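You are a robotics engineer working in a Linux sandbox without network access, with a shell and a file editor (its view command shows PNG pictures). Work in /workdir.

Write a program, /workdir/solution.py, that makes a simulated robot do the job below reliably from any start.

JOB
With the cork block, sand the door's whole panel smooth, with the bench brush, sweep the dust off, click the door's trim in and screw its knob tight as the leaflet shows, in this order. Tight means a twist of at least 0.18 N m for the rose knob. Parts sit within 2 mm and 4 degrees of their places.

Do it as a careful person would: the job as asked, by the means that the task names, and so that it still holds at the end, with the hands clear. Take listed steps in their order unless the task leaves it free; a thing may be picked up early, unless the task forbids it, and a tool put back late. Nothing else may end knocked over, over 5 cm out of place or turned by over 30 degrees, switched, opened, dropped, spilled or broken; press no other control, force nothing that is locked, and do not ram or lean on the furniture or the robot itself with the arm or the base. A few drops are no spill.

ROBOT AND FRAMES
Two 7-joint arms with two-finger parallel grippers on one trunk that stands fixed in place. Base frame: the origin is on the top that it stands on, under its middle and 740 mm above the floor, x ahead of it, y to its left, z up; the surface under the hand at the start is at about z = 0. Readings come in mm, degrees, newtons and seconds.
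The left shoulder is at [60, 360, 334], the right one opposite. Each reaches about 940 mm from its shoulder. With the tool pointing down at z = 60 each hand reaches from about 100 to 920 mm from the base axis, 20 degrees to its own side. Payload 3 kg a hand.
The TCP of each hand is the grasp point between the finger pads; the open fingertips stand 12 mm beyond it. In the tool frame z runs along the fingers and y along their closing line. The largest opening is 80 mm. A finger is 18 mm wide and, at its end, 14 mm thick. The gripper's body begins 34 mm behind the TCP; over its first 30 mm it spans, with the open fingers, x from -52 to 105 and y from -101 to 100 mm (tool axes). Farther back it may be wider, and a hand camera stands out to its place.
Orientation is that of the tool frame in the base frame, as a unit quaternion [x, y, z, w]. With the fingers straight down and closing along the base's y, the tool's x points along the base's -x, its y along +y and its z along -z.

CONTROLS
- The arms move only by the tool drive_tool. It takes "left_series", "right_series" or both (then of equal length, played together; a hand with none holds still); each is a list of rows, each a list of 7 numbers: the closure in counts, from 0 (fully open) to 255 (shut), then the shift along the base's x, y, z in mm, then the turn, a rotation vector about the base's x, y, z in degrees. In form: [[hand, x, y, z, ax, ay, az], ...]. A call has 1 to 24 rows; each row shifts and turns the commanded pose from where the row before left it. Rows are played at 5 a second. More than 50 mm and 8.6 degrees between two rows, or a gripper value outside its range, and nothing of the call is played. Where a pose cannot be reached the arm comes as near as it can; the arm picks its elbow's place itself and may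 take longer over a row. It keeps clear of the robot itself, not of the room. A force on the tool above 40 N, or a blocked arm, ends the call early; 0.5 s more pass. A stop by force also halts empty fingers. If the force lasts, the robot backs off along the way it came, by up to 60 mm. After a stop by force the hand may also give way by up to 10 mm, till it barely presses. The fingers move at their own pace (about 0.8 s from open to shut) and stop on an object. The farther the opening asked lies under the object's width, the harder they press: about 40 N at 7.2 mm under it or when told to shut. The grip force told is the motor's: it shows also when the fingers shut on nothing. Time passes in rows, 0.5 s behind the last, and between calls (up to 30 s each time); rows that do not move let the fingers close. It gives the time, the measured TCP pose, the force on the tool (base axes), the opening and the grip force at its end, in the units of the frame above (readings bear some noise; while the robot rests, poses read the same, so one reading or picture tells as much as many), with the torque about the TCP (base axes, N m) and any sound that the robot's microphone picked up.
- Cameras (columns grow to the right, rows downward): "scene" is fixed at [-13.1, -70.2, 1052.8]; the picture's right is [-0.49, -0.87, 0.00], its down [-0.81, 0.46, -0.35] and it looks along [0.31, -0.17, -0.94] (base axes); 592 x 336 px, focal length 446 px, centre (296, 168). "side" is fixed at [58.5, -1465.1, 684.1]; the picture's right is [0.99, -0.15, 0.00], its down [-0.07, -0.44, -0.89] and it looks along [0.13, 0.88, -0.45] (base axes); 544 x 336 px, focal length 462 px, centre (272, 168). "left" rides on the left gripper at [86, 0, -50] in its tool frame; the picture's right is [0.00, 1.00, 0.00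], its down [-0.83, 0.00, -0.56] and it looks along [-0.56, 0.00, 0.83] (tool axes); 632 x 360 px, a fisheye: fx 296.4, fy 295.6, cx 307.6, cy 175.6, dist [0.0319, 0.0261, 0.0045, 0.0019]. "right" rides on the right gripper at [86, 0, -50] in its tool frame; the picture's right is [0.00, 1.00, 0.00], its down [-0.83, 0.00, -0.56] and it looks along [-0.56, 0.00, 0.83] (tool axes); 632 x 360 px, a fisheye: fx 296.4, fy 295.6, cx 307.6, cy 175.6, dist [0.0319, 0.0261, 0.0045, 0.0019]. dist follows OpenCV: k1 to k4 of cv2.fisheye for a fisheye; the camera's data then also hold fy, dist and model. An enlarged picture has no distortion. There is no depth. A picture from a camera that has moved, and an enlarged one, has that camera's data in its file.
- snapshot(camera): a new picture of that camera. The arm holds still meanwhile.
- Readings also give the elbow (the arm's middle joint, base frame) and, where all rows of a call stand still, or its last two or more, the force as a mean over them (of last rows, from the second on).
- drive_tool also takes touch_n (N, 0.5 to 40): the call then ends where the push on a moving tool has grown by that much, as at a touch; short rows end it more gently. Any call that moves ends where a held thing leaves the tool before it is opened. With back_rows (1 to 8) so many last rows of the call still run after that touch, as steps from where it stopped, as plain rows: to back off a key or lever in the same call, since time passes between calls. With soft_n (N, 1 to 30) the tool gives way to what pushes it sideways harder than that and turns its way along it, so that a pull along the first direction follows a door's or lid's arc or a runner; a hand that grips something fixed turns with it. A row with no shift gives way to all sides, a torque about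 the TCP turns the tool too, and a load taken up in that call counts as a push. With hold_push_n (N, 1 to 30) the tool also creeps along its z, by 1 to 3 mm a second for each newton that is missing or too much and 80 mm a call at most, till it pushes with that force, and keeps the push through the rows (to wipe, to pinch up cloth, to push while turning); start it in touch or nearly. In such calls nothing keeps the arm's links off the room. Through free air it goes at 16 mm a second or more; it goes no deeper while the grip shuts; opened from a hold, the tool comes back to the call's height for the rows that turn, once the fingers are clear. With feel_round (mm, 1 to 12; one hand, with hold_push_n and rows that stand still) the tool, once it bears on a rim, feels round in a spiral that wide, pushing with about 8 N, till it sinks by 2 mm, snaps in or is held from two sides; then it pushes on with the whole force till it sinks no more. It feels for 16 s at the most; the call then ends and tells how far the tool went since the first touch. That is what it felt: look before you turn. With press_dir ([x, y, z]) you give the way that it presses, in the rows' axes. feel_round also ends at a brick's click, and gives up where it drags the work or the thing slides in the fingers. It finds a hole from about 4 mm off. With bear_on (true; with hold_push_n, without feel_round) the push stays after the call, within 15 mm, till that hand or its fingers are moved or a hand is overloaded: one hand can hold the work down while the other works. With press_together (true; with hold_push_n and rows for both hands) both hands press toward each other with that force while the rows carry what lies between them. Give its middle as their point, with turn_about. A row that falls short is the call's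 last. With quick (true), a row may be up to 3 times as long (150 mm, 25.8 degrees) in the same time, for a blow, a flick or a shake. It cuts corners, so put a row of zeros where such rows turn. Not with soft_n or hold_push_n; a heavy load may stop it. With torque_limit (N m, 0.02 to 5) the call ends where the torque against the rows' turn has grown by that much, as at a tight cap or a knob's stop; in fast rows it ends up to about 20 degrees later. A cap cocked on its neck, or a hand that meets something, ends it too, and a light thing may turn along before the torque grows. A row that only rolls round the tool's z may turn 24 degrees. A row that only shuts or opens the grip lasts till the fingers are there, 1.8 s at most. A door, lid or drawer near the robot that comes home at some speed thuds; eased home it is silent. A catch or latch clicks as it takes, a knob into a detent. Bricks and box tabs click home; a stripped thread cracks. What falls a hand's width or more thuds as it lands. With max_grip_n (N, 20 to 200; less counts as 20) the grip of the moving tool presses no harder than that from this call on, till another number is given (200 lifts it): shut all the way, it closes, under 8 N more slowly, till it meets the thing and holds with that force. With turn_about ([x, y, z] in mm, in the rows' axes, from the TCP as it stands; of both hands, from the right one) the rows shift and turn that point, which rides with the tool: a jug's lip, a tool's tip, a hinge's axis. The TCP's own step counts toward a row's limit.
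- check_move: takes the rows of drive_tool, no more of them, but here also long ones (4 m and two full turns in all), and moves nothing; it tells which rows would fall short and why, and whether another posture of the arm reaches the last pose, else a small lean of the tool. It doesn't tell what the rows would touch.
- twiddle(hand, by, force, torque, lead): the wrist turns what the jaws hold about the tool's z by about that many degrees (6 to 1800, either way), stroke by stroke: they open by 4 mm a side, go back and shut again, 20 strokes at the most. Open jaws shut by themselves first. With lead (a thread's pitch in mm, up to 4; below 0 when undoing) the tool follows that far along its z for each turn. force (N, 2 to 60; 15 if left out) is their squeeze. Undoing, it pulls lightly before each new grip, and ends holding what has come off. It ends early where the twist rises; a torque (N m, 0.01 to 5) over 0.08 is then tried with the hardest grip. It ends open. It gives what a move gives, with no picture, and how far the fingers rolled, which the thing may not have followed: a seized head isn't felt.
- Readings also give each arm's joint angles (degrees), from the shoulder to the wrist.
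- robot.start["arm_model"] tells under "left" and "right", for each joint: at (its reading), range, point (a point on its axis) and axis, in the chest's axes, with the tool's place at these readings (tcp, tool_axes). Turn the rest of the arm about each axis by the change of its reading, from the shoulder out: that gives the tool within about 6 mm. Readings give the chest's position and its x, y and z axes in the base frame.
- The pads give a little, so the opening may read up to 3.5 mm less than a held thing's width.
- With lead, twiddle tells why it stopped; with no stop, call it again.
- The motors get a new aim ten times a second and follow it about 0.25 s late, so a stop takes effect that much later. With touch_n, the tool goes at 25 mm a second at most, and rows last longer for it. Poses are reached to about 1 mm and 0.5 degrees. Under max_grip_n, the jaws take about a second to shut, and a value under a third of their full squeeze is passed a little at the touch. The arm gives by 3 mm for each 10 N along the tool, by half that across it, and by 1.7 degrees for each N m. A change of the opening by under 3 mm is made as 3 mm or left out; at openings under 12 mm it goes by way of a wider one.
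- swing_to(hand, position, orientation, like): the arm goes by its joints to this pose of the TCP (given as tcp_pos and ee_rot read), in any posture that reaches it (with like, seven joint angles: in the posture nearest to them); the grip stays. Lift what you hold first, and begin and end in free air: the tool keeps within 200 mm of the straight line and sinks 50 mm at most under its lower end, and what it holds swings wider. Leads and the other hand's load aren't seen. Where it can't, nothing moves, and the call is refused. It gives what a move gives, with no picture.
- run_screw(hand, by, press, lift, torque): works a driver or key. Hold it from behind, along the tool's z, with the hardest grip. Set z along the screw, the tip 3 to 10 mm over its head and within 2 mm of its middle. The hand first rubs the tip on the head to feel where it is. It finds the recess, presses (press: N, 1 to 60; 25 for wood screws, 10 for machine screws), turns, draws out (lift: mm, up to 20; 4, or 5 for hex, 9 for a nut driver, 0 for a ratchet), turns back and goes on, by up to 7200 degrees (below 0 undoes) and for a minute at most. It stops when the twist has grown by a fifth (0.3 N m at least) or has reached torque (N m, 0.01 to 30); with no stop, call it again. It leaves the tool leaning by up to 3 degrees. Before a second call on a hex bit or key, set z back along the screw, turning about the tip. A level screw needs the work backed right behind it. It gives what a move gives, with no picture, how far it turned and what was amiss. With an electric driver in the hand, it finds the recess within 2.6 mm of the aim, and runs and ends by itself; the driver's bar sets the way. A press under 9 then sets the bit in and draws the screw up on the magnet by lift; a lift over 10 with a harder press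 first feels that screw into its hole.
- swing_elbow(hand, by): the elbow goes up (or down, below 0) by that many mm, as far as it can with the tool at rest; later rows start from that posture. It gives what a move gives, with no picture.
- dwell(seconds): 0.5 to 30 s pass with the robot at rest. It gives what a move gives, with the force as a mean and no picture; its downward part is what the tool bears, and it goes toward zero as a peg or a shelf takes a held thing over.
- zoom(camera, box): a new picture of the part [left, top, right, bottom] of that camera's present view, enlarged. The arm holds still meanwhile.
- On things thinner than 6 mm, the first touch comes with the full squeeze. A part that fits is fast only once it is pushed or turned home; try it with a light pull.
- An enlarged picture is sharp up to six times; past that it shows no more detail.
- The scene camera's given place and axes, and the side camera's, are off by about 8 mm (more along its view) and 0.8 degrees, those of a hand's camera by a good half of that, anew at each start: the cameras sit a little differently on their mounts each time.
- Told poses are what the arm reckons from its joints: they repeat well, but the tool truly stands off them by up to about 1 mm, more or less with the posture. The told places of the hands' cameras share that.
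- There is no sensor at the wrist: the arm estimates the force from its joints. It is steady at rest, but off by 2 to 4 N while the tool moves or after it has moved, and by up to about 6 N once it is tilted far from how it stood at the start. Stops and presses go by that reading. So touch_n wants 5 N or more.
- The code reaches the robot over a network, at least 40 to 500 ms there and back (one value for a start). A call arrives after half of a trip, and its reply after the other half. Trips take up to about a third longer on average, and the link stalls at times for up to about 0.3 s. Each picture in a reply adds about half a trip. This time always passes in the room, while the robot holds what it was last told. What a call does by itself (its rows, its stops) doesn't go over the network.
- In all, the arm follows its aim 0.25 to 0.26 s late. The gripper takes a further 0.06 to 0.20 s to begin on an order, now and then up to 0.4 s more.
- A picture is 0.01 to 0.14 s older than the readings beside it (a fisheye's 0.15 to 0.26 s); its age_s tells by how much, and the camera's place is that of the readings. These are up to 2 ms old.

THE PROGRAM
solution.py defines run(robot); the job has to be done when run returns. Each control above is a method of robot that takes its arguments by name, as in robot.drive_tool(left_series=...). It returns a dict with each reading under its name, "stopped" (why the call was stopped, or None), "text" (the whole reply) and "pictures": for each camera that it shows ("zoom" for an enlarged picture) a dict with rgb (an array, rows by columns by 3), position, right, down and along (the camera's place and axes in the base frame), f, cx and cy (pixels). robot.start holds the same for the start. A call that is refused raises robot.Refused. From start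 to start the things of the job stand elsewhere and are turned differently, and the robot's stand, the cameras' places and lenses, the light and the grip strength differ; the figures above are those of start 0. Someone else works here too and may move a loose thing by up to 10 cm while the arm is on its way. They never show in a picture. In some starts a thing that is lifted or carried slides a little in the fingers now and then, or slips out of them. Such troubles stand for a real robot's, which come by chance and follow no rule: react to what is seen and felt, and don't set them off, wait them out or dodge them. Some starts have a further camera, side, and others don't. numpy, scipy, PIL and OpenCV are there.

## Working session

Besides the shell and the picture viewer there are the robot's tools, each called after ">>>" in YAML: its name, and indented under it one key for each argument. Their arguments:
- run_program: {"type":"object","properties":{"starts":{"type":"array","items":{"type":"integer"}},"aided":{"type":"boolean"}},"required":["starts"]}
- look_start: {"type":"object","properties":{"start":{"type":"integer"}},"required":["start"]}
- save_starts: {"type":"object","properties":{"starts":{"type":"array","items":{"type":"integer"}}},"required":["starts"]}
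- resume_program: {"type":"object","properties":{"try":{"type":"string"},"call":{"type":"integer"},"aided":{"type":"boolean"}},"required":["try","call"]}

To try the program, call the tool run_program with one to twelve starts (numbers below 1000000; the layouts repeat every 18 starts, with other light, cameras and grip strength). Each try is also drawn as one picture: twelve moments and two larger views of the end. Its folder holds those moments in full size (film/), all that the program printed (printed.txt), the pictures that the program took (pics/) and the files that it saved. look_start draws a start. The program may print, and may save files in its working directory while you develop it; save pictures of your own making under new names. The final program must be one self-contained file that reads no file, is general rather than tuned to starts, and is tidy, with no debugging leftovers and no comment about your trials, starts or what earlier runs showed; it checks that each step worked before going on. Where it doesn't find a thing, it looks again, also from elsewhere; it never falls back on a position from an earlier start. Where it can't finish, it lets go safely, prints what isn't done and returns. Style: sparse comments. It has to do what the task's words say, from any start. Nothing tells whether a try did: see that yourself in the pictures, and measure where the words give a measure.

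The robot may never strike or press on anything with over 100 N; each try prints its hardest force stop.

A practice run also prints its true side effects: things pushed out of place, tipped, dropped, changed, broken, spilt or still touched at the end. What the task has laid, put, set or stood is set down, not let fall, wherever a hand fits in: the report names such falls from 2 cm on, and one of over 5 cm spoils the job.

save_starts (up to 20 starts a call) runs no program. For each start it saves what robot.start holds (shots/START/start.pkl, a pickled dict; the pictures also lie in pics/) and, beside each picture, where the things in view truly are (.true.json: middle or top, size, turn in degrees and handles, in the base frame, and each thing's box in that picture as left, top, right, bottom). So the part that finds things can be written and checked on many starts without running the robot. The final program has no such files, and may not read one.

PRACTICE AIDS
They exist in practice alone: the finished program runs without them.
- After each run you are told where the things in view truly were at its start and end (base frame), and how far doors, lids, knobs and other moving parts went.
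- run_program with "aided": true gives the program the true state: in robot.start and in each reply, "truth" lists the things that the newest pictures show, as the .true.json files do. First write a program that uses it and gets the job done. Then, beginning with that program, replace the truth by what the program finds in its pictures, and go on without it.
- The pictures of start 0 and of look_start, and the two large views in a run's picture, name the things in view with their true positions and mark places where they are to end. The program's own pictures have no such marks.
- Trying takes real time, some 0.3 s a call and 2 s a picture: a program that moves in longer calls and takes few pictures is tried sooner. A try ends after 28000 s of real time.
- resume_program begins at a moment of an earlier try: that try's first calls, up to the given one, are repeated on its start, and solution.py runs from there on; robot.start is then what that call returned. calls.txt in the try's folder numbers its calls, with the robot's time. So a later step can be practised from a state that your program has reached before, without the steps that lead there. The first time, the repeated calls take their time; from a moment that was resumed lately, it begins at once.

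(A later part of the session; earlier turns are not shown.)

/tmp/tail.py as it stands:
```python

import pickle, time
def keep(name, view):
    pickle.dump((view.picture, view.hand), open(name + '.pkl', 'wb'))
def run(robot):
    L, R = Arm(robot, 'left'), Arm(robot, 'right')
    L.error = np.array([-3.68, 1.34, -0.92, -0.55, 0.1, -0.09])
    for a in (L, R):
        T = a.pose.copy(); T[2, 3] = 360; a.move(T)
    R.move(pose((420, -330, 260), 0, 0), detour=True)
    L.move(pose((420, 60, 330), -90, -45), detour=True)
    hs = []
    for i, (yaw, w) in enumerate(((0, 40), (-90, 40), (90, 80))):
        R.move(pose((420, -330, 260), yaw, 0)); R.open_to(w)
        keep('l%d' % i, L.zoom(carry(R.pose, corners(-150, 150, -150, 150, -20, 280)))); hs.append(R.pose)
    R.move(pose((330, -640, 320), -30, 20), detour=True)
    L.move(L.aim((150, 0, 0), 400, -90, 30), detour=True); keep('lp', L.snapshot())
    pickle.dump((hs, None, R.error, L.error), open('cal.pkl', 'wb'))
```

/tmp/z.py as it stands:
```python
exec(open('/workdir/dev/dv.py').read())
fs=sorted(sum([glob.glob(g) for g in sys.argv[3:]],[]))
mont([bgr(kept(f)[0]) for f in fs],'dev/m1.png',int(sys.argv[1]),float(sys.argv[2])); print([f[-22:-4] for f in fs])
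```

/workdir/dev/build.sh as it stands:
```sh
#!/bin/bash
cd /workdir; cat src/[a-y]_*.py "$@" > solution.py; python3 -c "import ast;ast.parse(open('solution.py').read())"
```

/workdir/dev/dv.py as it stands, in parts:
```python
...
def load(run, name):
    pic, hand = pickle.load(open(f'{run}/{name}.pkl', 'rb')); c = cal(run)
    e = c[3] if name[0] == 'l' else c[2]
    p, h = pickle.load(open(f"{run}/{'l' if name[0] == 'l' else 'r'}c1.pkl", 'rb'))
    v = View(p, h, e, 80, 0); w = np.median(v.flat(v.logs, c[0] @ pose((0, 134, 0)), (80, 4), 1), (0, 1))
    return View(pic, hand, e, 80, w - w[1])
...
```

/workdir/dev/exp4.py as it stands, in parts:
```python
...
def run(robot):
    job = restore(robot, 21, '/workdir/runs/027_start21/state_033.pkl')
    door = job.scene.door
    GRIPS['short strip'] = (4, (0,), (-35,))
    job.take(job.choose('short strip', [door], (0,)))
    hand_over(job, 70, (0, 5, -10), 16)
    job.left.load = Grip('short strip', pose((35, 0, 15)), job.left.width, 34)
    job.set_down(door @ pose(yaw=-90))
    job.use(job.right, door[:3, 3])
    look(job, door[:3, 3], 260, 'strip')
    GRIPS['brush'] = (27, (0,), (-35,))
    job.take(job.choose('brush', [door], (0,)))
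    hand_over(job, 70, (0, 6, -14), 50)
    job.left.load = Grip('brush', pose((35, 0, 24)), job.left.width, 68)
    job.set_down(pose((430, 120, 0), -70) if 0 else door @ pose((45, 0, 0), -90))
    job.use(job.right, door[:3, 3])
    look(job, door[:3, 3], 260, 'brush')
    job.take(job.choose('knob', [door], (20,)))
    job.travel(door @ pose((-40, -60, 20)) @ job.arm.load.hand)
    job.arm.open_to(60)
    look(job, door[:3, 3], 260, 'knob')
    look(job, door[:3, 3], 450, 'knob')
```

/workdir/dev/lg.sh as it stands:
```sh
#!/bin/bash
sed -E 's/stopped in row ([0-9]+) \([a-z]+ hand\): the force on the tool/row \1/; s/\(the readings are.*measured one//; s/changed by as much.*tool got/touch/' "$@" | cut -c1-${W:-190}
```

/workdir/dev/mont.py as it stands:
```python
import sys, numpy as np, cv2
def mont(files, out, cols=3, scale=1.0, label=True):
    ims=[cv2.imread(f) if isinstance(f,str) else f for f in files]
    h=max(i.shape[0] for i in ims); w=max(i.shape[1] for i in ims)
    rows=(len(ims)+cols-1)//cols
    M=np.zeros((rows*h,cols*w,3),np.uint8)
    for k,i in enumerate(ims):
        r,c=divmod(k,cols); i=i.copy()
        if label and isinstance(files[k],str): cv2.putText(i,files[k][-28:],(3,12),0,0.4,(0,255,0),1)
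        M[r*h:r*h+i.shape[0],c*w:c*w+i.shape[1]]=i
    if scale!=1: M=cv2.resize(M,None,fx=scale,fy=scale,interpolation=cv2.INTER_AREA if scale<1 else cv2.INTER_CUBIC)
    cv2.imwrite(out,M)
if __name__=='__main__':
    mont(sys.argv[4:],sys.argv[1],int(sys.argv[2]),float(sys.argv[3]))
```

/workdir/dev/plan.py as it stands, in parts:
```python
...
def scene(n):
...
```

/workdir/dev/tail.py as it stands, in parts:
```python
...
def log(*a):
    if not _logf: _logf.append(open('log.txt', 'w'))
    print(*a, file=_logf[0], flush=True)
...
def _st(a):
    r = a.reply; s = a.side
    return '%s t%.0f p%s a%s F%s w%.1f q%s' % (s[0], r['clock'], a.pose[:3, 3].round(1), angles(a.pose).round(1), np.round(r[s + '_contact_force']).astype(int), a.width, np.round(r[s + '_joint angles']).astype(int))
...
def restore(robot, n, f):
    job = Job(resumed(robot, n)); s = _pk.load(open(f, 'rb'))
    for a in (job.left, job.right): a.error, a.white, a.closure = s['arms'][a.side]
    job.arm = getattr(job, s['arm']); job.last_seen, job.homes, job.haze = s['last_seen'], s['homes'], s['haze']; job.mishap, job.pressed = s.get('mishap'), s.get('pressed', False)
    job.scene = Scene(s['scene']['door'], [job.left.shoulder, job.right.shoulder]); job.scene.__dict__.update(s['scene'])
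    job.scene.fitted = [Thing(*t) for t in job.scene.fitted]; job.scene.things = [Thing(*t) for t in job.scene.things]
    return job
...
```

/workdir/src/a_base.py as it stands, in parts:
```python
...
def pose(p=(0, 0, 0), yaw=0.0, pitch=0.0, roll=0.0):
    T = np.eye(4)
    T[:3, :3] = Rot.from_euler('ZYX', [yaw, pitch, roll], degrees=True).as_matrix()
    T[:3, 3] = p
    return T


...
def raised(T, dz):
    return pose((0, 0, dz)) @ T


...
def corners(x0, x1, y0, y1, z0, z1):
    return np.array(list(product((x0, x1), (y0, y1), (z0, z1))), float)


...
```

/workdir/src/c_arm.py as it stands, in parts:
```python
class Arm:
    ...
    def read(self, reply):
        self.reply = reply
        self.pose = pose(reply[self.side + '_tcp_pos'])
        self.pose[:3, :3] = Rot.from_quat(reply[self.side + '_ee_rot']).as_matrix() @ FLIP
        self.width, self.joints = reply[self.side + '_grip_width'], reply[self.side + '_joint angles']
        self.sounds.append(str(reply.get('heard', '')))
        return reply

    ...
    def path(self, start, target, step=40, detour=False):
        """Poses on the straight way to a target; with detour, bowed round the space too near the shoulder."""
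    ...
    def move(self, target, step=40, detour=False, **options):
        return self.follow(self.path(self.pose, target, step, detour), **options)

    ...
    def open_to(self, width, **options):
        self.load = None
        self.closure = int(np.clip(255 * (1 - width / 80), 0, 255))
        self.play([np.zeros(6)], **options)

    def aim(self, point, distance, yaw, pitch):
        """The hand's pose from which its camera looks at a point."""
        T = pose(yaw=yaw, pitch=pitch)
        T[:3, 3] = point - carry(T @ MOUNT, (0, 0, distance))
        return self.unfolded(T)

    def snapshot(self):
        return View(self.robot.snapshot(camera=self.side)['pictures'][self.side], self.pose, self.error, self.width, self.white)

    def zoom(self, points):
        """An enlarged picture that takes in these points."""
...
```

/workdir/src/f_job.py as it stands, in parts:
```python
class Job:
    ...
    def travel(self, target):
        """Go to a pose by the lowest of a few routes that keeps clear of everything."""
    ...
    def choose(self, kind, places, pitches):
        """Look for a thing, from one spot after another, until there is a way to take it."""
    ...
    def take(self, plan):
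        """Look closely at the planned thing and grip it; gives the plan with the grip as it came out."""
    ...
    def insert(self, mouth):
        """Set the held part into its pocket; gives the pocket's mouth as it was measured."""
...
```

>>> resume_program:
  try: "027_start21"
  call: 33
  aided: true

```text
start 21: the program crashed; ended at 109 s after 26 calls; force stops 1, the hardest at 46 N; side effects: door short is still touched; picture: runs/028_start21/film.png
truly, at the start (base frame, mm): cork block middle [208.0, -550.0, 20.0], turned -24.0 degrees; rough door paint middle [335.0, -284.0, 31.0], turned -90.0 degrees; bench brush middle [245.0, -667.0, 25.0], turned 16.0 degrees; door dust middle [335.0, -284.0, 31.0], turned -90.0 degrees; leaf backplate middle [365.0, -677.0, 6.0], turned -83.0 degrees; corner rose middle [391.0, 91.0, 10.0], turned -95.0 degrees; corner rose middle [383.0, 40.0, 10.0], turned -104.0 degrees; corner rose middle [527.0, -6.0, 10.0], turned -82.0 degrees; corner rose middle [439.0, 38.0, 10.0], turned -60.0 degrees; long beading strip middle [325.0, -73.0, 8.0], turned 2.0 degrees; long beading strip middle [377.0, -12.0, 8.0], turned -3.0 degrees; short beading strip middle [210.0, -5.0, 8.0], turned -112.0 degrees; short beading strip middle [294.0, 79.0, 8.0], turned -56.0 degrees; rose knob middle [514.0, -568.0, 33.0], turned -92.0 degrees; door leaflet middle [575.0, -255.0, 133.0], turned -87.0 degrees; knob holder middle [514.0, -568.0, 13.0], turned -92.0 degrees
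truly, at the end (base frame, mm): cork block middle [208.0, -550.0, 20.0], turned -24.0 degrees; rough door paint middle [335.0, -284.0, 31.0], turned -90.0 degrees; bench brush middle [245.0, -667.0, 25.0], turned 16.0 degrees; door dust middle [335.0, -284.0, 31.0], turned -90.0 degrees; leaf backplate middle [365.0, -677.0, 6.0], turned -83.0 degrees; corner rose middle [391.0, 91.0, 10.0], turned -95.0 degrees; corner rose middle [383.0, 40.0, 10.0], turned -104.0 degrees; corner rose middle [527.0, -6.0, 10.0], turned -82.0 degrees; corner rose middle [439.0, 38.0, 10.0], turned -60.0 degrees; long beading strip middle [325.0, -73.0, 8.0], turned 2.0 degrees; long beading strip middle [377.0, -12.0, 8.0], turned -3.0 degrees; short beading strip middle [439.0, 14.0, 245.0], turned -89.0 degrees; short beading strip middle [294.0, 79.0, 8.0], turned -56.0 degrees; rose knob middle [514.0, -568.0, 33.0], turned -92.0 degrees; thumb nut middle [365.0, 165.0, 7.0], turned 0.0 degrees; door leaflet middle [575.0, -255.0, 133.0], turned -87.0 degrees
Traceback (most recent call last):
  File "solution.py", line 1178, in run
    hand_over(job, 70, (0, 5, -10), 16)
    ~~~~~~~~~^^^^^^^^^^^^^^^^^^^^^^^^^^
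  File "solution.py", line 1154, in hand_over
    giver.move(hand)
    ~~~~~~~~~~^^^^^^
  File "solution.py", line 344, in move
    return self.follow(self.path(self.pose, target, step, detour), **options)
           ~~~~~~~~~~~^^^^^^^^^^^^^^^^^^^^^^^^^^^^^^^^^^^^^^^^^^^^^^^^^^^^^^^
  File "solution.py", line 1091, in _follow
    r = _fl(self, poses, **o)
  File "solution.py", line 341, in follow
    return self.play(rows + [np.zeros(6)], **options)
           ~~~~~~~~~^^^^^^^^^^^^^^^^^^^^^^^^^^^^^^^^^
  File "solution.py", line 330, in play
    raise Failed(stopped)
<run_path>.Failed: stopped in row 15 (left hand): the force on the tool passed its limit at 46 N (the readings are from after the stop) (hand on the other arm); the commanded pose is now the measured one
```

```bash
cd /workdir; W=200 dev/lg.sh runs/028_start21/log.txt; ls runs/028_start21/film; python3 - <<'E'
import sys; sys.path.insert(0,'dev')
import cv2,glob
from mont import mont
fs=sorted(glob.glob('runs/028_start21/film/*.png'))[-4:]
mont([cv2.imread(f) for f in fs],'dev/m1.png',2,0.9)
E
```

```text
    swing l t62 p[339.8 620.1 360. ] a[30.  19.8 -0.2] F[-1 -1  2] w80.1 q[-52 -18  10 131  -1  86 -13]
    swing r t63 p[ 374.8 -576.2  359.2] a[-21.9  20.   -0.1] F[1 0 1] w80.1 q[-46 -18  12 131  -1  86 -13]
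    swing r t75 p[441.8  35.9 390.7] a[ 0.1 34.1 -0.1] F[1 0 0] w80.1 q[ 20  17  21  89  16 102  41]
plan short strip left cost 5 at [208.  -5.  -0.] -22 grip [-35.   0.  16.] [0. 0.] 32 to [ 335. -284.] -0
    swing l t87 p[203.5   5.9 359.9] a[-80.9  19.9   0.1] F[1 0 0] w80.1 q[ 57 -18  12 131  -1  86 -13]
  took, close-up shift [2.6 1.1 0. ] l t102 p[177.4   8.9  40.9] a[-22.4  -0.2  -0.1] F[ 0  0 -2] w13.2 q[ 52  15  13 158 -28   8  70]
   STOP row 15 passed its limit at 46 N  r t109 p[ 392.4 -130.9  284.9] a[-7.   4.3 39.4] F[ 2 -4  2] w79.9 q[ 26 -27  -1 159  56  43  -7]
   note ['right hand out of reach, approached as far as the arm can: row 15 (row 15: the arm would meet the other arm; short by 22.0 mm and 2.0 degrees)']
00_0s.png
01_7s.png
02_19s.png
03_26s.png
04_43s.png
05_48s.png
06_63s.png
07_72s.png
08_87s.png
09_93s.png
10_106s.png
11_109s.png
```

View /workdir/dev/m1.png

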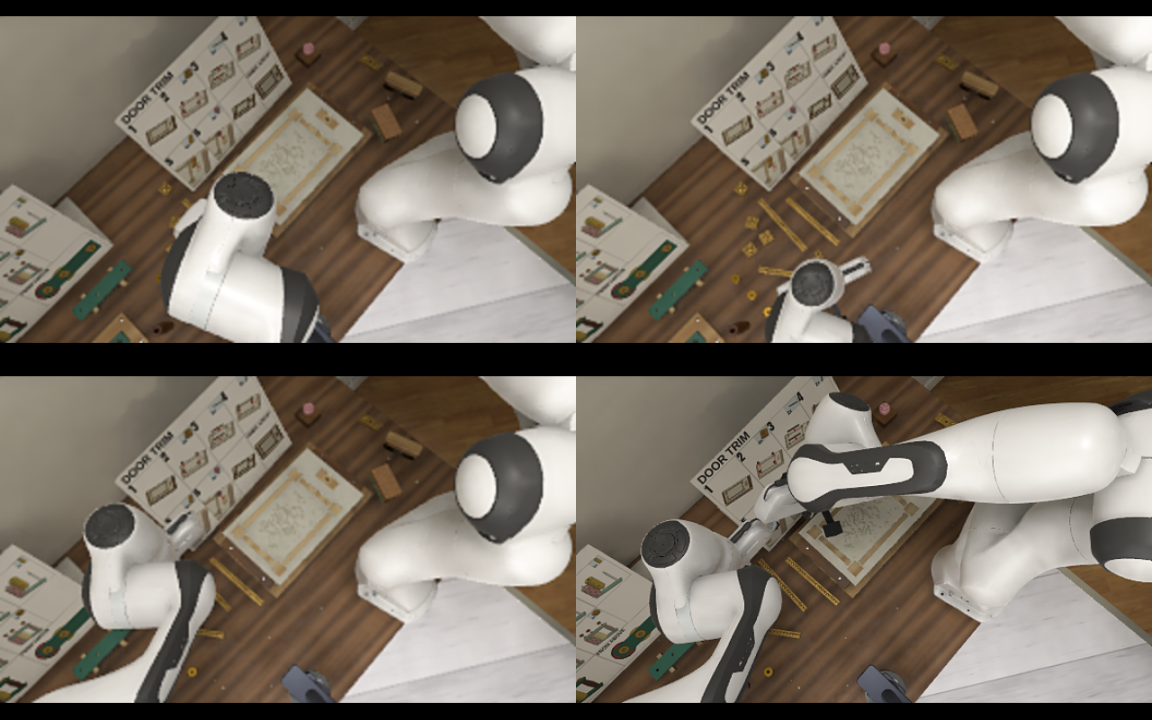

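```bash
cd /workdir; python3 - <<'E'
s=open('dev/exp4.py').read()
s=s.replace("    door = job.scene.door\n","    door = job.scene.door\n    job.arm = job.right\n    bp = best_plan\n    globals()['best_plan'] = lambda sc, arms, *a: bp(sc, {job.right: 0}, *a)\n")
open('dev/exp4.py','w').write(s)
E
dev/build.sh dev/tail.py dev/exp4.py; python3 -c "
import pickle; s=pickle.load(open('runs/027_start21/state_033.pkl','rb')); print(s['arm'])"
```

```text
left
```

```bash
cd /workdir; sed -i '/^    job.arm = job.right$/d' dev/exp4.py; dev/build.sh dev/tail.py dev/exp4.py
```

```text
(no output)
```

>>> resume_program:
  try: "027_start21"
  call: 33
  aided: true

```text
start 21: the program ran to its end; ended at 283 s after 109 calls; force stops 0; side effects: none; picture: runs/029_start21/film.png
truly, at the start (base frame, mm): cork block middle [208.0, -550.0, 20.0], turned -24.0 degrees; rough door paint middle [335.0, -284.0, 31.0], turned -90.0 degrees; bench brush middle [245.0, -667.0, 25.0], turned 16.0 degrees; door dust middle [335.0, -284.0, 31.0], turned -90.0 degrees; leaf backplate middle [365.0, -677.0, 6.0], turned -83.0 degrees; corner rose middle [391.0, 91.0, 10.0], turned -95.0 degrees; corner rose middle [383.0, 40.0, 10.0], turned -104.0 degrees; corner rose middle [527.0, -6.0, 10.0], turned -82.0 degrees; corner rose middle [439.0, 38.0, 10.0], turned -60.0 degrees; long beading strip middle [325.0, -73.0, 8.0], turned 2.0 degrees; long beading strip middle [377.0, -12.0, 8.0], turned -3.0 degrees; short beading strip middle [210.0, -5.0, 8.0], turned -112.0 degrees; short beading strip middle [294.0, 79.0, 8.0], turned -56.0 degrees; rose knob middle [514.0, -568.0, 33.0], turned -92.0 degrees; door leaflet middle [575.0, -255.0, 133.0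], turned -87.0 degrees; knob holder middle [514.0, -568.0, 13.0], turned -92.0 degrees
truly, at the end (base frame, mm): cork block middle [208.0, -550.0, 20.0], turned -24.0 degrees; rough door paint middle [335.0, -284.0, 31.0], turned -90.0 degrees; bench brush middle [382.0, -284.0, 47.0], turned -90.0 degrees; door dust middle [335.0, -284.0, 31.0], turned -90.0 degrees; leaf backplate middle [365.0, -677.0, 6.0], turned -83.0 degrees; corner rose middle [391.0, 91.0, 10.0], turned -95.0 degrees; corner rose middle [383.0, 40.0, 10.0], turned -104.0 degrees; corner rose middle [527.0, -6.0, 10.0], turned -82.0 degrees; corner rose middle [439.0, 38.0, 10.0], turned -60.0 degrees; long beading strip middle [325.0, -73.0, 8.0], turned 2.0 degrees; long beading strip middle [377.0, -12.0, 8.0], turned -3.0 degrees; short beading strip middle [210.0, -5.0, 8.0], turned -112.0 degrees; short beading strip middle [334.0, -282.0, 37.0], turned 0.0 degrees; rose knob middle [295.0, -344.0, 55.0], turned -92.0 degrees; foam roller middle [385.0, 570.0, 50.0], turned 0.0 degrees; ribbed sleeve middle [395.0, 670.0, 48.0], turned 0.0 degrees
```

```bash
cd /workdir; W=330 dev/lg.sh runs/029_start21/log.txt
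```

```text
    swing l t62 p[339.6 620.1 359.6] a[30.3 19.9  0.1] F[-1 -1  2] w80.1 q[-53 -18  11 131  -1  86 -13]
    swing r t63 p[ 374.5 -576.6  360.1] a[-21.7  19.9  -0.1] F[ 2  1 -1] w80.1 q[-45 -18  12 131  -1  86 -13]
    swing r t74 p[441.4  36.7 390.3] a[ 0. 34.  0.] F[3 0 0] w80.1 q[ 20  17  21  89  16 102  41]
plan short strip right cost 34 at [293.  80.  -0.] 34 grip [-35.   0.  16.] [0. 0.] 32 to [ 335. -284.] -0
  took, close-up shift [ 1.3 -0.5  0. ] r t92 p[265.7  59.3  41.3] a[34.6 -0.3  0. ] F[2 1 0] w13.2 q[ 39  24  20 141 -28  18  50]
giver r t98 p[400.    0.1 260.4] a[-0.  -0.1 44.4] F[ 0  1 -2] w13.2 q[ 28  -9  14 147  78  34 -22]
    swing l t102 p[405.  197.4 359.9] a[-38.1  19.9  -0.2] F[1 0 0] w46.0 q[ 16 -18  10 131  -1  86 -12]
taker l t104 p[470.7  74.3 320.3] a[  0.    0.3 -44.9] F[-1  0  0] w46.0 q[ 20 -13   5 141  61  48 -16]
taker l t109 p[470.8   9.7 255.8] a[ -0.    0.1 -44.9] F[0 0 0] w46.0 q[ 25  -1  10 138  72  38 -23] [470.    10.61 256.46] r t98 p[400.    0.1 260.4] a[-0.  -0.1 44.4] F[ 0  1 -2] w13.2 q[ 28  -9  14 147  78  34 -22]
taker l t110 p[470.5  10.  255.9] a[  0.3   0.1 -44.7] F[-1  0 -1] w15.6 q[ 25  -1  10 138  72  38 -23] r t98 p[400.    0.1 260.4] a[-0.  -0.1 44.4] F[ 0  1 -2] w13.2 q[ 28  -9  14 147  78  34 -22]
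giver r t113 p[399.4 -63.8 323.3] a[ 0.1  0.3 45. ] F[ 1  2 -1] w37.2 q[ 23 -24   9 152  65  46 -14] [('bench bru', [245.0, -667.0, 25.0], 16.0, 0), ('long bead', [325.0, -73.0, 8.0], 2.0, 0), ('long bead', [377.0, -12.0, 8.0], -3.0, 0), ('short bea', [210.0, -5.0, 8.0], -112.0, 0), ('short bea', [435.0, 7.0, 254.0], -90.0, 45)]
  set down l t131 p[ 334.2 -318.2  102.7] a[-90.2   0.1  -0.1] F[ 1  0 -1] w34.5 q[ 50  52  24  79 -23  54 -10]
    swing r t144 p[ 428.  -259.1  360.2] a[28.2 19.9  0. ] F[1 0 1] w37.2 q[  6 -18  10 131  -1  86 -13]
strip [('bench bru', [245.0, -667.0, 25.0], 16.0, 0), ('long bead', [325.0, -73.0, 8.0], 2.0, 0), ('long bead', [377.0, -12.0, 8.0], -3.0, 0), ('short bea', [210.0, -5.0, 8.0], -112.0, 0), ('short bea', [335.0, -282.0, 37.0], 0.0, 90), ('rose knob', [514.0, -568.0, 33.0], -92.0, 0), ('knob hold', [514.0, -568.0, 13.0], -92.0, 0)
plan brush right cost 38 at [ 247. -667.   -0.] 15 grip [-35.   0.  39.] [0. 0.] 54 to [ 335. -284.] -0
  took, close-up shift [-4.6 -0.5  0. ] r t180 p[ 208.6 -676.7   63.4] a[15.1 -0.1  0.5] F[2 0 0] w35.6 q[ -18   10  -38  162   33   12 -104]
giver r t191 p[399.6  -0.1 260.8] a[ 0.   0.4 44.7] F[1 1 0] w35.6 q[ 25 -10  17 147  78  35 -22]
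    swing l t195 p[405.4 197.6 360.1] a[-38.   19.9   0.2] F[1 0 1] w80.1 q[ 17 -18  10 131  -2  86 -12]
taker l t198 p[470.2  78.  317.6] a[ -0.    0.1 -45.2] F[-1  0 -1] w80.1 q[ 21 -13   4 142  62  48 -17]
taker l t202 p[470.1  14.3 254.8] a[ -0.2  -0.2 -44.8] F[0 0 0] w80.1 q[ 25  -1   9 138  72  38 -24] [470.    14.14 254.34] r t191 p[399.6  -0.1 260.8] a[ 0.   0.4 44.7] F[1 1 0] w35.6 q[ 25 -10  17 147  78  35 -22]
taker l t204 p[470.1  14.3 254.7] a[ -0.2  -0.2 -44.9] F[ 0 -1  0] w49.5 q[ 25  -1   9 138  72  38 -24] r t191 p[399.6  -0.1 260.8] a[ 0.   0.4 44.7] F[1 1 0] w35.6 q[ 25 -10  17 147  78  35 -22]
giver r t207 p[400.5 -63.8 323.2] a[ 0.   0.1 45.4] F[0 2 0] w59.6 q[ 20 -24  11 151  66  47 -15] [('bench bru', [437.0, 10.0, 251.0], 1.0, 44), ('long bead', [325.0, -73.0, 8.0], 2.0, 0), ('long bead', [377.0, -12.0, 8.0], -3.0, 0), ('short bea', [210.0, -5.0, 8.0], -112.0, 0), ('short bea', [335.0, -282.0, 37.0], 0.0, 90)]
  set down l t225 p[ 379.7 -318.4  115.5] a[-90.2   0.2  -0.3] F[ 0  1 -1] w67.5 q[ 48  54  24  72 -22  58 -15]
    swing r t238 p[ 428.8 -258.1  360.2] a[28.3 19.8  0. ] F[ 2 -1  0] w59.6 q[  4 -18  12 131  -1  86 -13]
brush [('bench bru', [382.0, -284.0, 47.0], -90.0, 82), ('long bead', [325.0, -73.0, 8.0], 2.0, 0), ('long bead', [377.0, -12.0, 8.0], -3.0, 0), ('short bea', [210.0, -5.0, 8.0], -112.0, 0), ('short bea', [334.0, -282.0, 37.0], 0.0, 90), ('rose knob', [514.0, -568.0, 33.0], -92.0, 0), ('knob hold', [514.0, -568.0, 13.0], -92.0, 
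plan knob right cost 6 at [ 514. -567.    8.] 0 grip [ 0.  0. 43.] [60. 20.] 49 to [ 335. -284.] -0
  took, close-up shift [0.4 0.  0. ] r t268 p[ 513.8 -567.3   76. ] a[60. 20. -0.] F[ 1  0 -1] w29.7 q[-10  22 -11 133 -30  33 -54]
knob [('bench bru', [382.0, -284.0, 47.0], -90.0, 82), ('long bead', [325.0, -73.0, 8.0], 2.0, 0), ('long bead', [377.0, -12.0, 8.0], -3.0, 0), ('short bea', [210.0, -5.0, 8.0], -112.0, 0), ('short bea', [334.0, -282.0, 37.0], 0.0, 90), ('rose knob', [295.0, -344.0, 55.0], -92.0, 0), ('knob hold', [514.0, -568.0, 13.0], -92.0, 0
knob [('bench bru', [382.0, -284.0, 47.0], -90.0, 82), ('long bead', [325.0, -73.0, 8.0], 2.0, 0), ('long bead', [377.0, -12.0, 8.0], -3.0, 0), ('short bea', [210.0, -5.0, 8.0], -112.0, 0), ('short bea', [334.0, -282.0, 37.0], 0.0, 90), ('rose knob', [295.0, -344.0, 55.0], -92.0, 0)]
```

```bash
cd /workdir; ls runs/029_start21/*.pkl; python3 /tmp/z.py 2 1.1 'runs/029_start21/*look.pkl'
```

```text
runs/029_start21/001_survey.pkl
runs/029_start21/002_survey.pkl
runs/029_start21/003_take.pkl
runs/029_start21/004_look.pkl
runs/029_start21/005_survey.pkl
runs/029_start21/006_survey.pkl
runs/029_start21/007_take.pkl
runs/029_start21/008_look.pkl
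runs/029_start21/009_survey.pkl
runs/029_start21/010_take.pkl
runs/029_start21/011_look.pkl
runs/029_start21/012_look.pkl
['9_start21/004_look', '9_start21/008_look', '9_start21/011_look', '9_start21/012_look']
```

View /workdir/dev/m1.png

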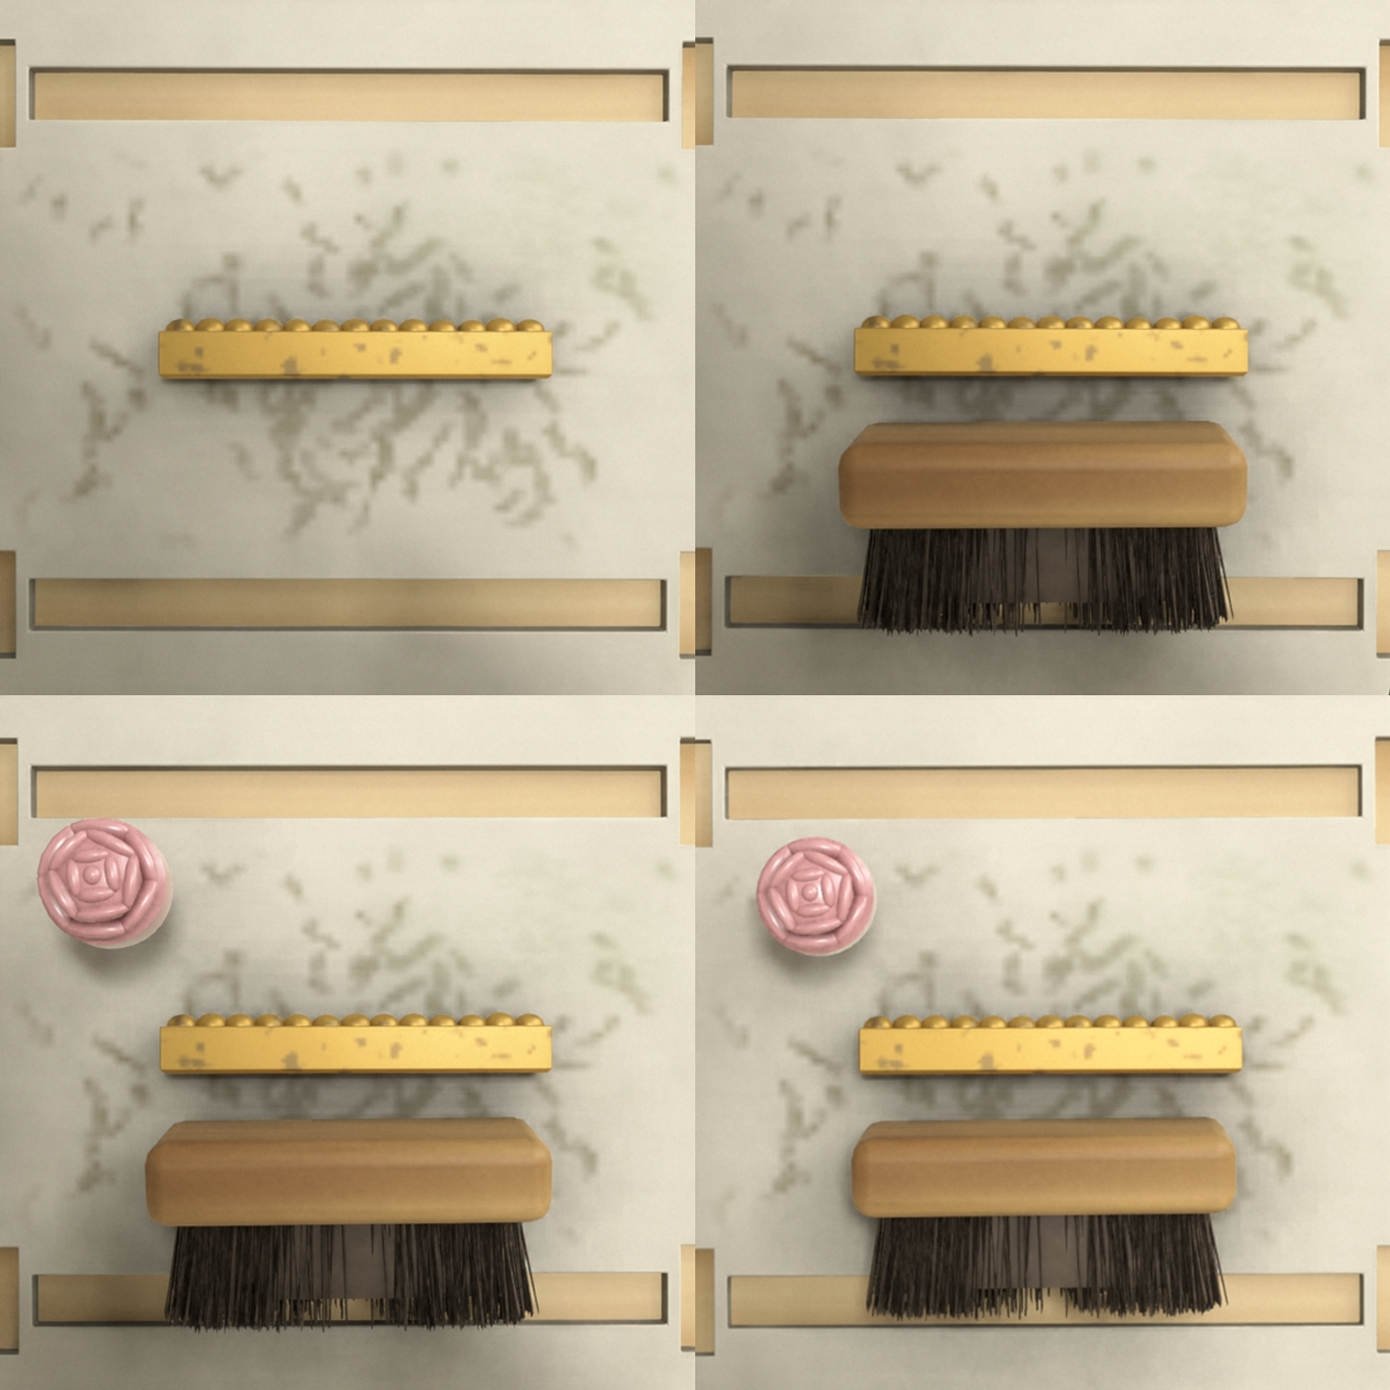

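```bash
cd /workdir; cat > dev/exp5.py <<'E'

def look(job, p, d, tag):
    arm = job.arm
    job.travel(arm.aim(np.array(p, float), d, 0, 34)); arm.open_to(80)
    v = arm.zoom(np.array(p) + corners(-100, 100, -100, 100, 0, 0))
    t = [t for t in arm.robot.snapshot(camera=arm.side)['truth'] if t['centre'][2] > 32 and abs(t['centre'][0] - 335) < 100 and abs(t['centre'][1] + 284) < 120]
    log(tag, [(x['name'], x['centre'], x['size'], x['yaw'], x['tilt'], x['foot_top_z']) for x in t])
    return t

def lay(job, p, yaw, pitch):
    arm = job.arm
    job.travel(pose((*p, 100), yaw, pitch))
    arm.move(pose((*p, 65), yaw, pitch))
    arm.move(pose((*p, 38), yaw, pitch), 1.5, touch_n=6)
    log('laid', _st(arm))
    arm.open_to(50)
    arm.move(raised(arm.pose, 60), 15)

def run(robot):
    job = restore(robot, 21, '/workdir/runs/027_start21/state_033.pkl')
    door = job.scene.door
    bp = best_plan
    globals()['best_plan'] = lambda sc, arms, *a: bp(sc, {job.right: 0}, *a)
    for y in (-330, -250):
        job.take(job.choose('rose', [door], (45,)))
        lay(job, (365, y), 90, -25)
    t = look(job, door[:3, 3], 260, 'roses')
    arm = job.arm
    c = max((x['centre'] for x in t if 'rose' in x['name']), key=lambda c: c[1])
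    T = pose((c[0], c[1], 48), 90, 45)
    arm.open_to(50); job.travel(raised(T, 40)); arm.move(T, 3, touch_n=8); arm.open_to(0); log('grip', _st(arm))
    lay(job, (365, -240), 90, -25)
    job.take(job.choose('knob', [door], (28,)))
    lay(job, (320, -300), 60, -22)
    look(job, door[:3, 3], 260, 'knob')
    look(job, door[:3, 3] + (0, 100, 0), 450, 'knob')
E
dev/build.sh dev/tail.py dev/exp5.py
```

```text
(no output)
```

>>> resume_program:
  try: "027_start21"
  call: 33
  aided: true

```text
start 21: the program crashed; ended at 104 s after 26 calls; force stops 0; side effects: none; picture: runs/030_start21/film.png
truly, at the start (base frame, mm): cork block middle [208.0, -550.0, 20.0], turned -24.0 degrees; rough door paint middle [335.0, -284.0, 31.0], turned -90.0 degrees; bench brush middle [245.0, -667.0, 25.0], turned 16.0 degrees; door dust middle [335.0, -284.0, 31.0], turned -90.0 degrees; leaf backplate middle [365.0, -677.0, 6.0], turned -83.0 degrees; corner rose middle [391.0, 91.0, 10.0], turned -95.0 degrees; corner rose middle [383.0, 40.0, 10.0], turned -104.0 degrees; corner rose middle [527.0, -6.0, 10.0], turned -82.0 degrees; corner rose middle [439.0, 38.0, 10.0], turned -60.0 degrees; long beading strip middle [325.0, -73.0, 8.0], turned 2.0 degrees; long beading strip middle [377.0, -12.0, 8.0], turned -3.0 degrees; short beading strip middle [210.0, -5.0, 8.0], turned -112.0 degrees; short beading strip middle [294.0, 79.0, 8.0], turned -56.0 degrees; rose knob middle [514.0, -568.0, 33.0], turned -92.0 degrees; door leaflet middle [575.0, -255.0, 133.0], turned -87.0 degrees; knob holder middle [514.0, -568.0, 13.0], turned -92.0 degrees
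truly, at the end (base frame, mm): cork block middle [208.0, -550.0, 20.0], turned -24.0 degrees; rough door paint middle [335.0, -284.0, 31.0], turned -90.0 degrees; bench brush middle [245.0, -667.0, 25.0], turned 16.0 degrees; door dust middle [335.0, -284.0, 31.0], turned -90.0 degrees; leaf backplate middle [365.0, -677.0, 6.0], turned -83.0 degrees; corner rose middle [391.0, 91.0, 10.0], turned -95.0 degrees; corner rose middle [383.0, 40.0, 10.0], turned -104.0 degrees; corner rose middle [372.0, -343.0, 40.0], turned 92.0 degrees; corner rose middle [439.0, 38.0, 10.0], turned -60.0 degrees; long beading strip middle [325.0, -73.0, 8.0], turned 2.0 degrees; long beading strip middle [377.0, -12.0, 8.0], turned -3.0 degrees; short beading strip middle [210.0, -5.0, 8.0], turned -112.0 degrees; short beading strip middle [294.0, 79.0, 8.0], turned -56.0 degrees; rose knob middle [514.0, -568.0, 33.0], turned -92.0 degrees; door leaflet middle [575.0, -255.0, 133.0], turned -87.0 degrees; knob holder middle [514.0, -568.0, 13.0], turned -92.0 degrees
Traceback (most recent call last):
  File "solution.py", line 1167, in run
    lay(job, (365, y), 90, -25)
    ~~~^^^^^^^^^^^^^^^^^^^^^^^^
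  File "solution.py", line 1153, in lay
    job.travel(pose((*p, 100), yaw, pitch))
    ~~~~~~~~~~^^^^^^^^^^^^^^^^^^^^^^^^^^^^^
  File "solution.py", line 715, in travel
    arm.follow(best[1])
    ~~~~~~~~~~^^^^^^^^^
  File "solution.py", line 1091, in _follow
    r = _fl(self, poses, **o)
  File "solution.py", line 341, in follow
    return self.play(rows + [np.zeros(6)], **options)
           ~~~~~~~~~^^^^^^^^^^^^^^^^^^^^^^^^^^^^^^^^^
  File "solution.py", line 328, in play
    raise Failed(f'the {kind} slipped out of the fingers')
<run_path>.Failed: the rose slipped out of the fingers
```

```bash
cd /workdir; W=430 dev/lg.sh runs/030_start21/log.txt | grep -v swing;  python3 /tmp/z.py 3 0.8 'runs/030_start21/*look.pkl'
```

```text
plan rose right cost 7 at [528.  -6.  -0.] 9 grip [ 0.  0. 19.] [90. 45.] 48 to [ 335. -284.] -0
  took, close-up shift [-1.4  0.8  0. ] r t98 p[527.   -5.   43.7] a[97.8 44.9  0.1] F[2 0 0] w29.0 q[ 28  52  23  90 -50  84 -23]
   STOP stopped in row 23 (right hand): the held thing left the tool; the commanded pose is now the measured one r t104 p[ 364.7 -330.8  100.5] a[ 90.1 -25.1  -0.2] F[1 1 0] w0.0 q[   0   -6    1  167   57   30 -142]Traceback (most recent call last):
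  File "/tmp/z.py", line 3, in <module>
    mont([bgr(kept(f)[0]) for f in fs],'dev/m1.png',int(sys.argv[1]),float(sys.argv[2])); print([f[-22:-4] for f in fs])
    ~~~~^^^^^^^^^^^^^^^^^^^^^^^^^^^^^^^^^^^^^^^^^^^^^^^^^^^^^^^^^^^^^^^^^^^^^^^^^^^^^^^^
  File "/workdir/dev/mont.py", line 4, in mont
    h=max(i.shape[0] for i in ims); w=max(i.shape[1] for i in ims)
ValueError: max() iterable argument is empty
```

View /workdir/dev/m1.png

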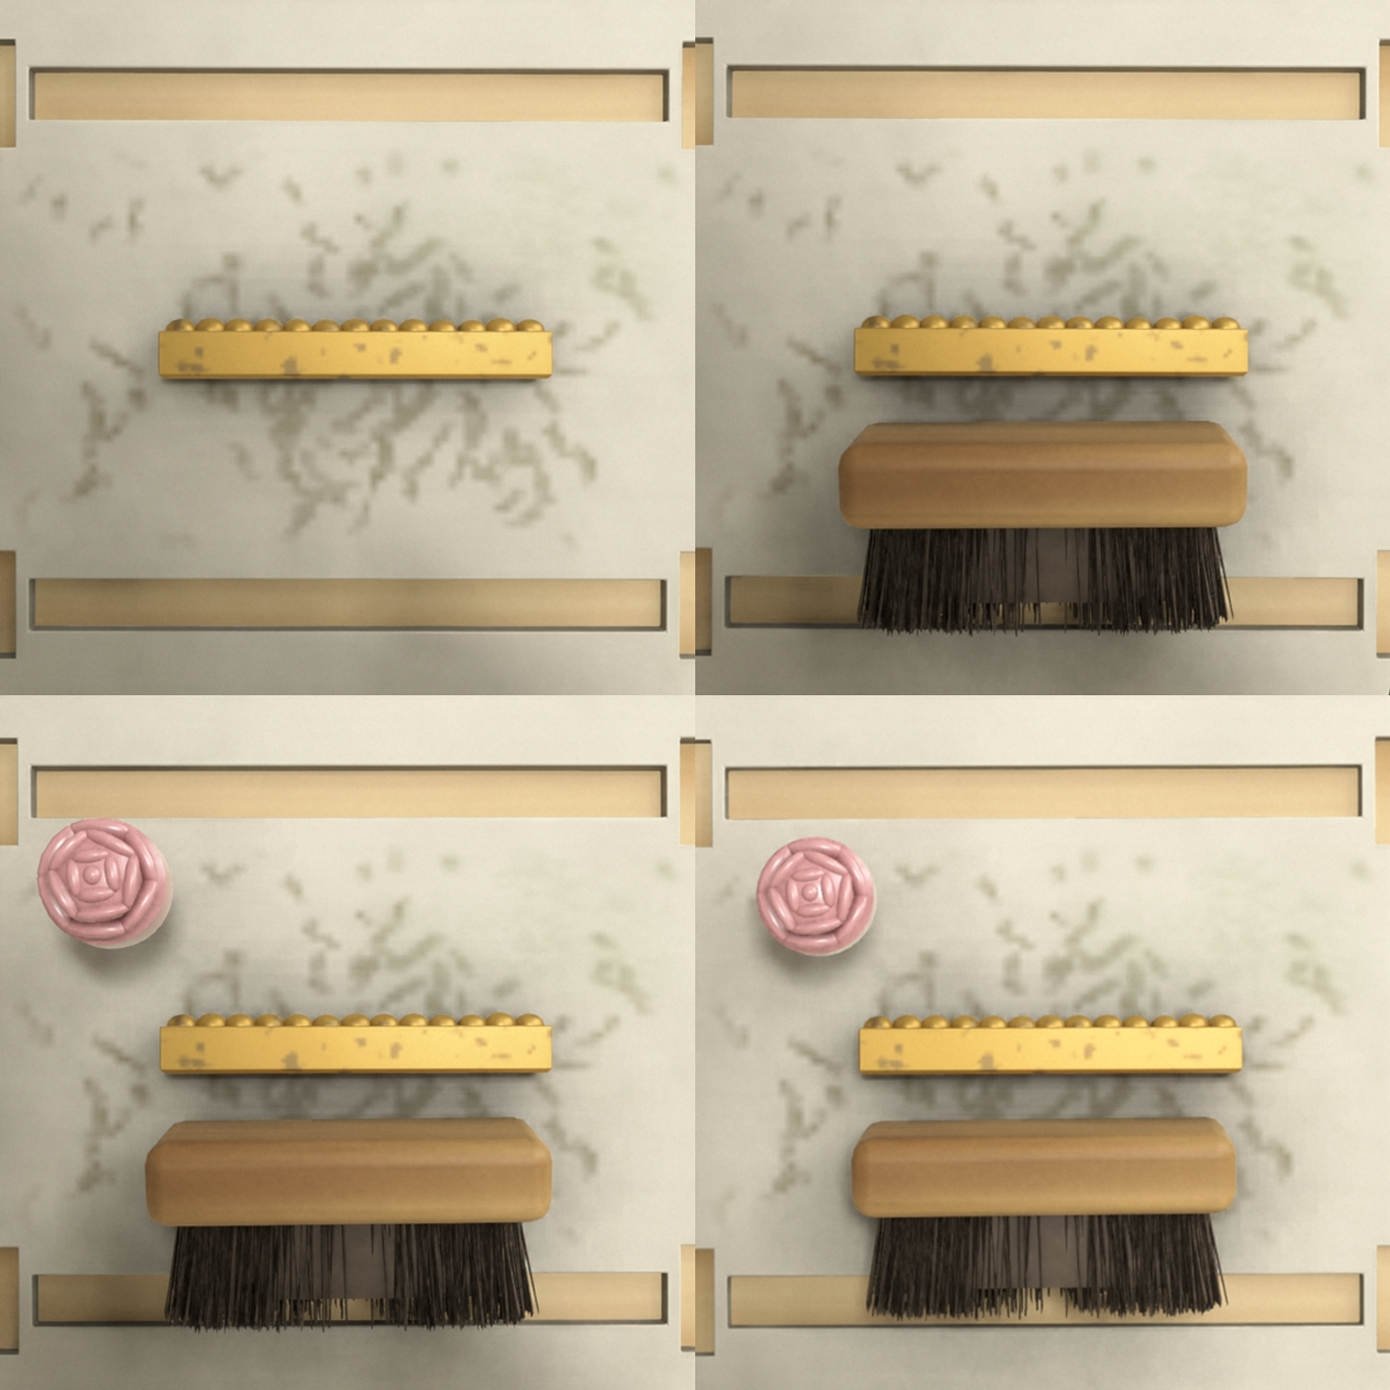

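```bash
cd /workdir; sed -i "s/^    for y in (-330, -250):/    GRIPS['rose'] = (1.5, (0, 90, 180, 270), (0,))\n    for y in (-330, -250):/" dev/exp5.py; dev/build.sh dev/tail.py dev/exp5.py
```

```text
(no output)
```

>>> resume_program:
  try: "027_start21"
  call: 33
  aided: true

```text
start 21: the program ran to its end; ended at 227 s after 90 calls; force stops 1, the hardest at 40 N; side effects: none; picture: runs/031_start21/film.png
truly, at the start (base frame, mm): cork block middle [208.0, -550.0, 20.0], turned -24.0 degrees; rough door paint middle [335.0, -284.0, 31.0], turned -90.0 degrees; bench brush middle [245.0, -667.0, 25.0], turned 16.0 degrees; door dust middle [335.0, -284.0, 31.0], turned -90.0 degrees; leaf backplate middle [365.0, -677.0, 6.0], turned -83.0 degrees; corner rose middle [391.0, 91.0, 10.0], turned -95.0 degrees; corner rose middle [383.0, 40.0, 10.0], turned -104.0 degrees; corner rose middle [527.0, -6.0, 10.0], turned -82.0 degrees; corner rose middle [439.0, 38.0, 10.0], turned -60.0 degrees; long beading strip middle [325.0, -73.0, 8.0], turned 2.0 degrees; long beading strip middle [377.0, -12.0, 8.0], turned -3.0 degrees; short beading strip middle [210.0, -5.0, 8.0], turned -112.0 degrees; short beading strip middle [294.0, 79.0, 8.0], turned -56.0 degrees; rose knob middle [514.0, -568.0, 33.0], turned -92.0 degrees; door leaflet middle [575.0, -255.0, 133.0], turned -87.0 degrees; knob holder middle [514.0, -568.0, 13.0], turned -92.0 degrees
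truly, at the end (base frame, mm): cork block middle [208.0, -550.0, 20.0], turned -24.0 degrees; rough door paint middle [335.0, -284.0, 31.0], turned -90.0 degrees; bench brush middle [245.0, -667.0, 25.0], turned 16.0 degrees; door dust middle [335.0, -284.0, 31.0], turned -90.0 degrees; leaf backplate middle [365.0, -677.0, 6.0], turned -83.0 degrees; corner rose middle [365.0, -241.0, 40.0], turned 91.0 degrees; corner rose middle [383.0, 40.0, 10.0], turned -104.0 degrees; corner rose middle [368.0, -332.0, 45.0], turned 76.0 degrees; corner rose middle [439.0, 38.0, 10.0], turned -60.0 degrees; long beading strip middle [325.0, -73.0, 8.0], turned 2.0 degrees; long beading strip middle [377.0, -12.0, 8.0], turned -3.0 degrees; short beading strip middle [210.0, -5.0, 8.0], turned -112.0 degrees; short beading strip middle [294.0, 79.0, 8.0], turned -56.0 degrees; rose knob middle [316.0, -289.0, 45.0], turned 146.0 degrees; door leaflet middle [575.0, -255.0, 133.0], turned -87.0 degrees; foam roller middle [385.0, 570.0, 50.0], turned 0.0 degrees
```

```bash
cd /workdir; W=430 dev/lg.sh runs/031_start21/log.txt | grep -v swing;  python3 /tmp/z.py 3 0.7 'runs/031_start21/*look.pkl'
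```

```text
plan rose right cost 9 at [528.  -6.  -0.] 9 grip [ 0.  0. 16.] [90. 45.] 48 to [ 335. -284.] -0
  took, close-up shift [-1.3  1.4  0. ] r t93 p[526.6  -5.   41. ] a[98.3 45.   0.3] F[0 0 1] w29.3 q[ 28  52  23  90 -50  84 -24]
laid r t102 p[ 365.6 -330.3   50.7] a[ 89.9 -25.2   0.3] F[1 1 1] w29.3 q[   1    8    2  162   72   26 -156]
plan rose right cost 18 at [392.  91.  -0.] -4 grip [ 0.  0. 16.] [90. 45.] 48 to [ 335. -284.] -0
  took, close-up shift [-0.7  0.6  0. ] r t138 p[390.7  91.3  41. ] a[85.  45.3  0.2] F[ 2  1 -2] w29.3 q[ 40  56  26  83 -36  93  -6]
laid r t146 p[ 364.7 -250.1   50.1] a[ 89.8 -25.    0.4] F[ 1 -1  0] w29.3 q[ -27   12   45  161   80   15 -152]
roses [('corner rose', [365.0, -251.0, 45.0], [30.0, 30.0, 20.0], 90.0, 90, [30.0, 60.0]), ('corner rose', [365.0, -330.0, 45.0], [30.0, 30.0, 20.0], 90.0, 90, [30.0, 60.0])]
grip r t166 p[ 365.3 -250.    48. ] a[89.9 44.9 -0.4] F[ 3 -1  1] w29.5 q[-72 -43 120 152   9  40 -54]
   STOP row 16 passed its limit at 40 N  r t174 p[ 364.5 -239.9   44.9] a[ 90.2 -25.1   0.1] F[ 1 -1  2] w29.5 q[ -23   14   43  160   83   14 -154]
laid r t174 p[ 364.5 -239.9   44.9] a[ 90.2 -25.1   0.1] F[ 1 -1  2] w29.5 q[ -23   14   43  160   83   14 -154]
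plan knob right cost 3 at [ 514. -568.    8.] 0 grip [ 0.  0. 44.] [-60.  28.] 49 to [ 335. -284.] -0
  took, close-up shift [ 0.6 -0.3  0. ] r t204 p[ 514.3 -567.9   76.9] a[-59.8  28.2   0.1] F[ 1  2 -2] w29.7 q[-70  37  42 118 -11  58  39]
laid r t218 p[ 320.3 -300.8   59.7] a[ 59.9 -22.1   0.2] F[1 0 3] w29.7 q[  81    4  -62  169  114   20 -153]
   note ['right hand out of reach, approached as far as the arm can: row 8 (row 8: joint 5, 6 at its end (1 is at the shoulder); short by 14.0 mm and 8.0 degrees)']
   SHORT [ 377. -284.  200.] [ 0. 34.  0.] r t223 p[ 398.7 -281.7  199.6] a[ 49.3 -12.2  -0.4] F[ 2 -1 -1] w49.7 q[ 101  -15  -85  139  164  -33 -202]
knob [('corner rose', [365.0, -241.0, 40.0], [30.0, 30.0, 20.0], 91.0, 180, [30.0, 50.0]), ('corner rose', [368.0, -332.0, 45.0], [30.0, 30.0, 20.0], 76.0, 90, [30.0, 60.0]), ('rose knob', [316.0, -289.0, 45.0], [31.0, 31.0, 50.0], 146.0, 90, [28.0, 63.0])]
   note ['right hand out of reach, approached as far as the arm can: row 1 (row 1: joint 5, 6 at its end (1 is at the shoulder); short by 22.0 mm and 0.0 degrees)']
   SHORT [ 377. -184.  390.] [ 0. 34.  0.] r t225 p[ 398.3 -281.9  201.6] a[ 49.1 -12.2  -0.4] F[ 1 -1  0] w79.6 q[ 100  -15  -84  139  164  -33 -202]
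knob [('corner rose', [365.0, -241.0, 40.0], [30.0, 30.0, 20.0], 91.0, 180, [30.0, 50.0]), ('corner rose', [368.0, -332.0, 45.0], [30.0, 30.0, 20.0], 76.0, 90, [30.0, 60.0]), ('rose knob', [316.0, -289.0, 45.0], [31.0, 31.0, 50.0], 146.0, 90, [28.0, 63.0])]
['1_start21/006_look', '1_start21/009_look', '1_start21/010_look']
```

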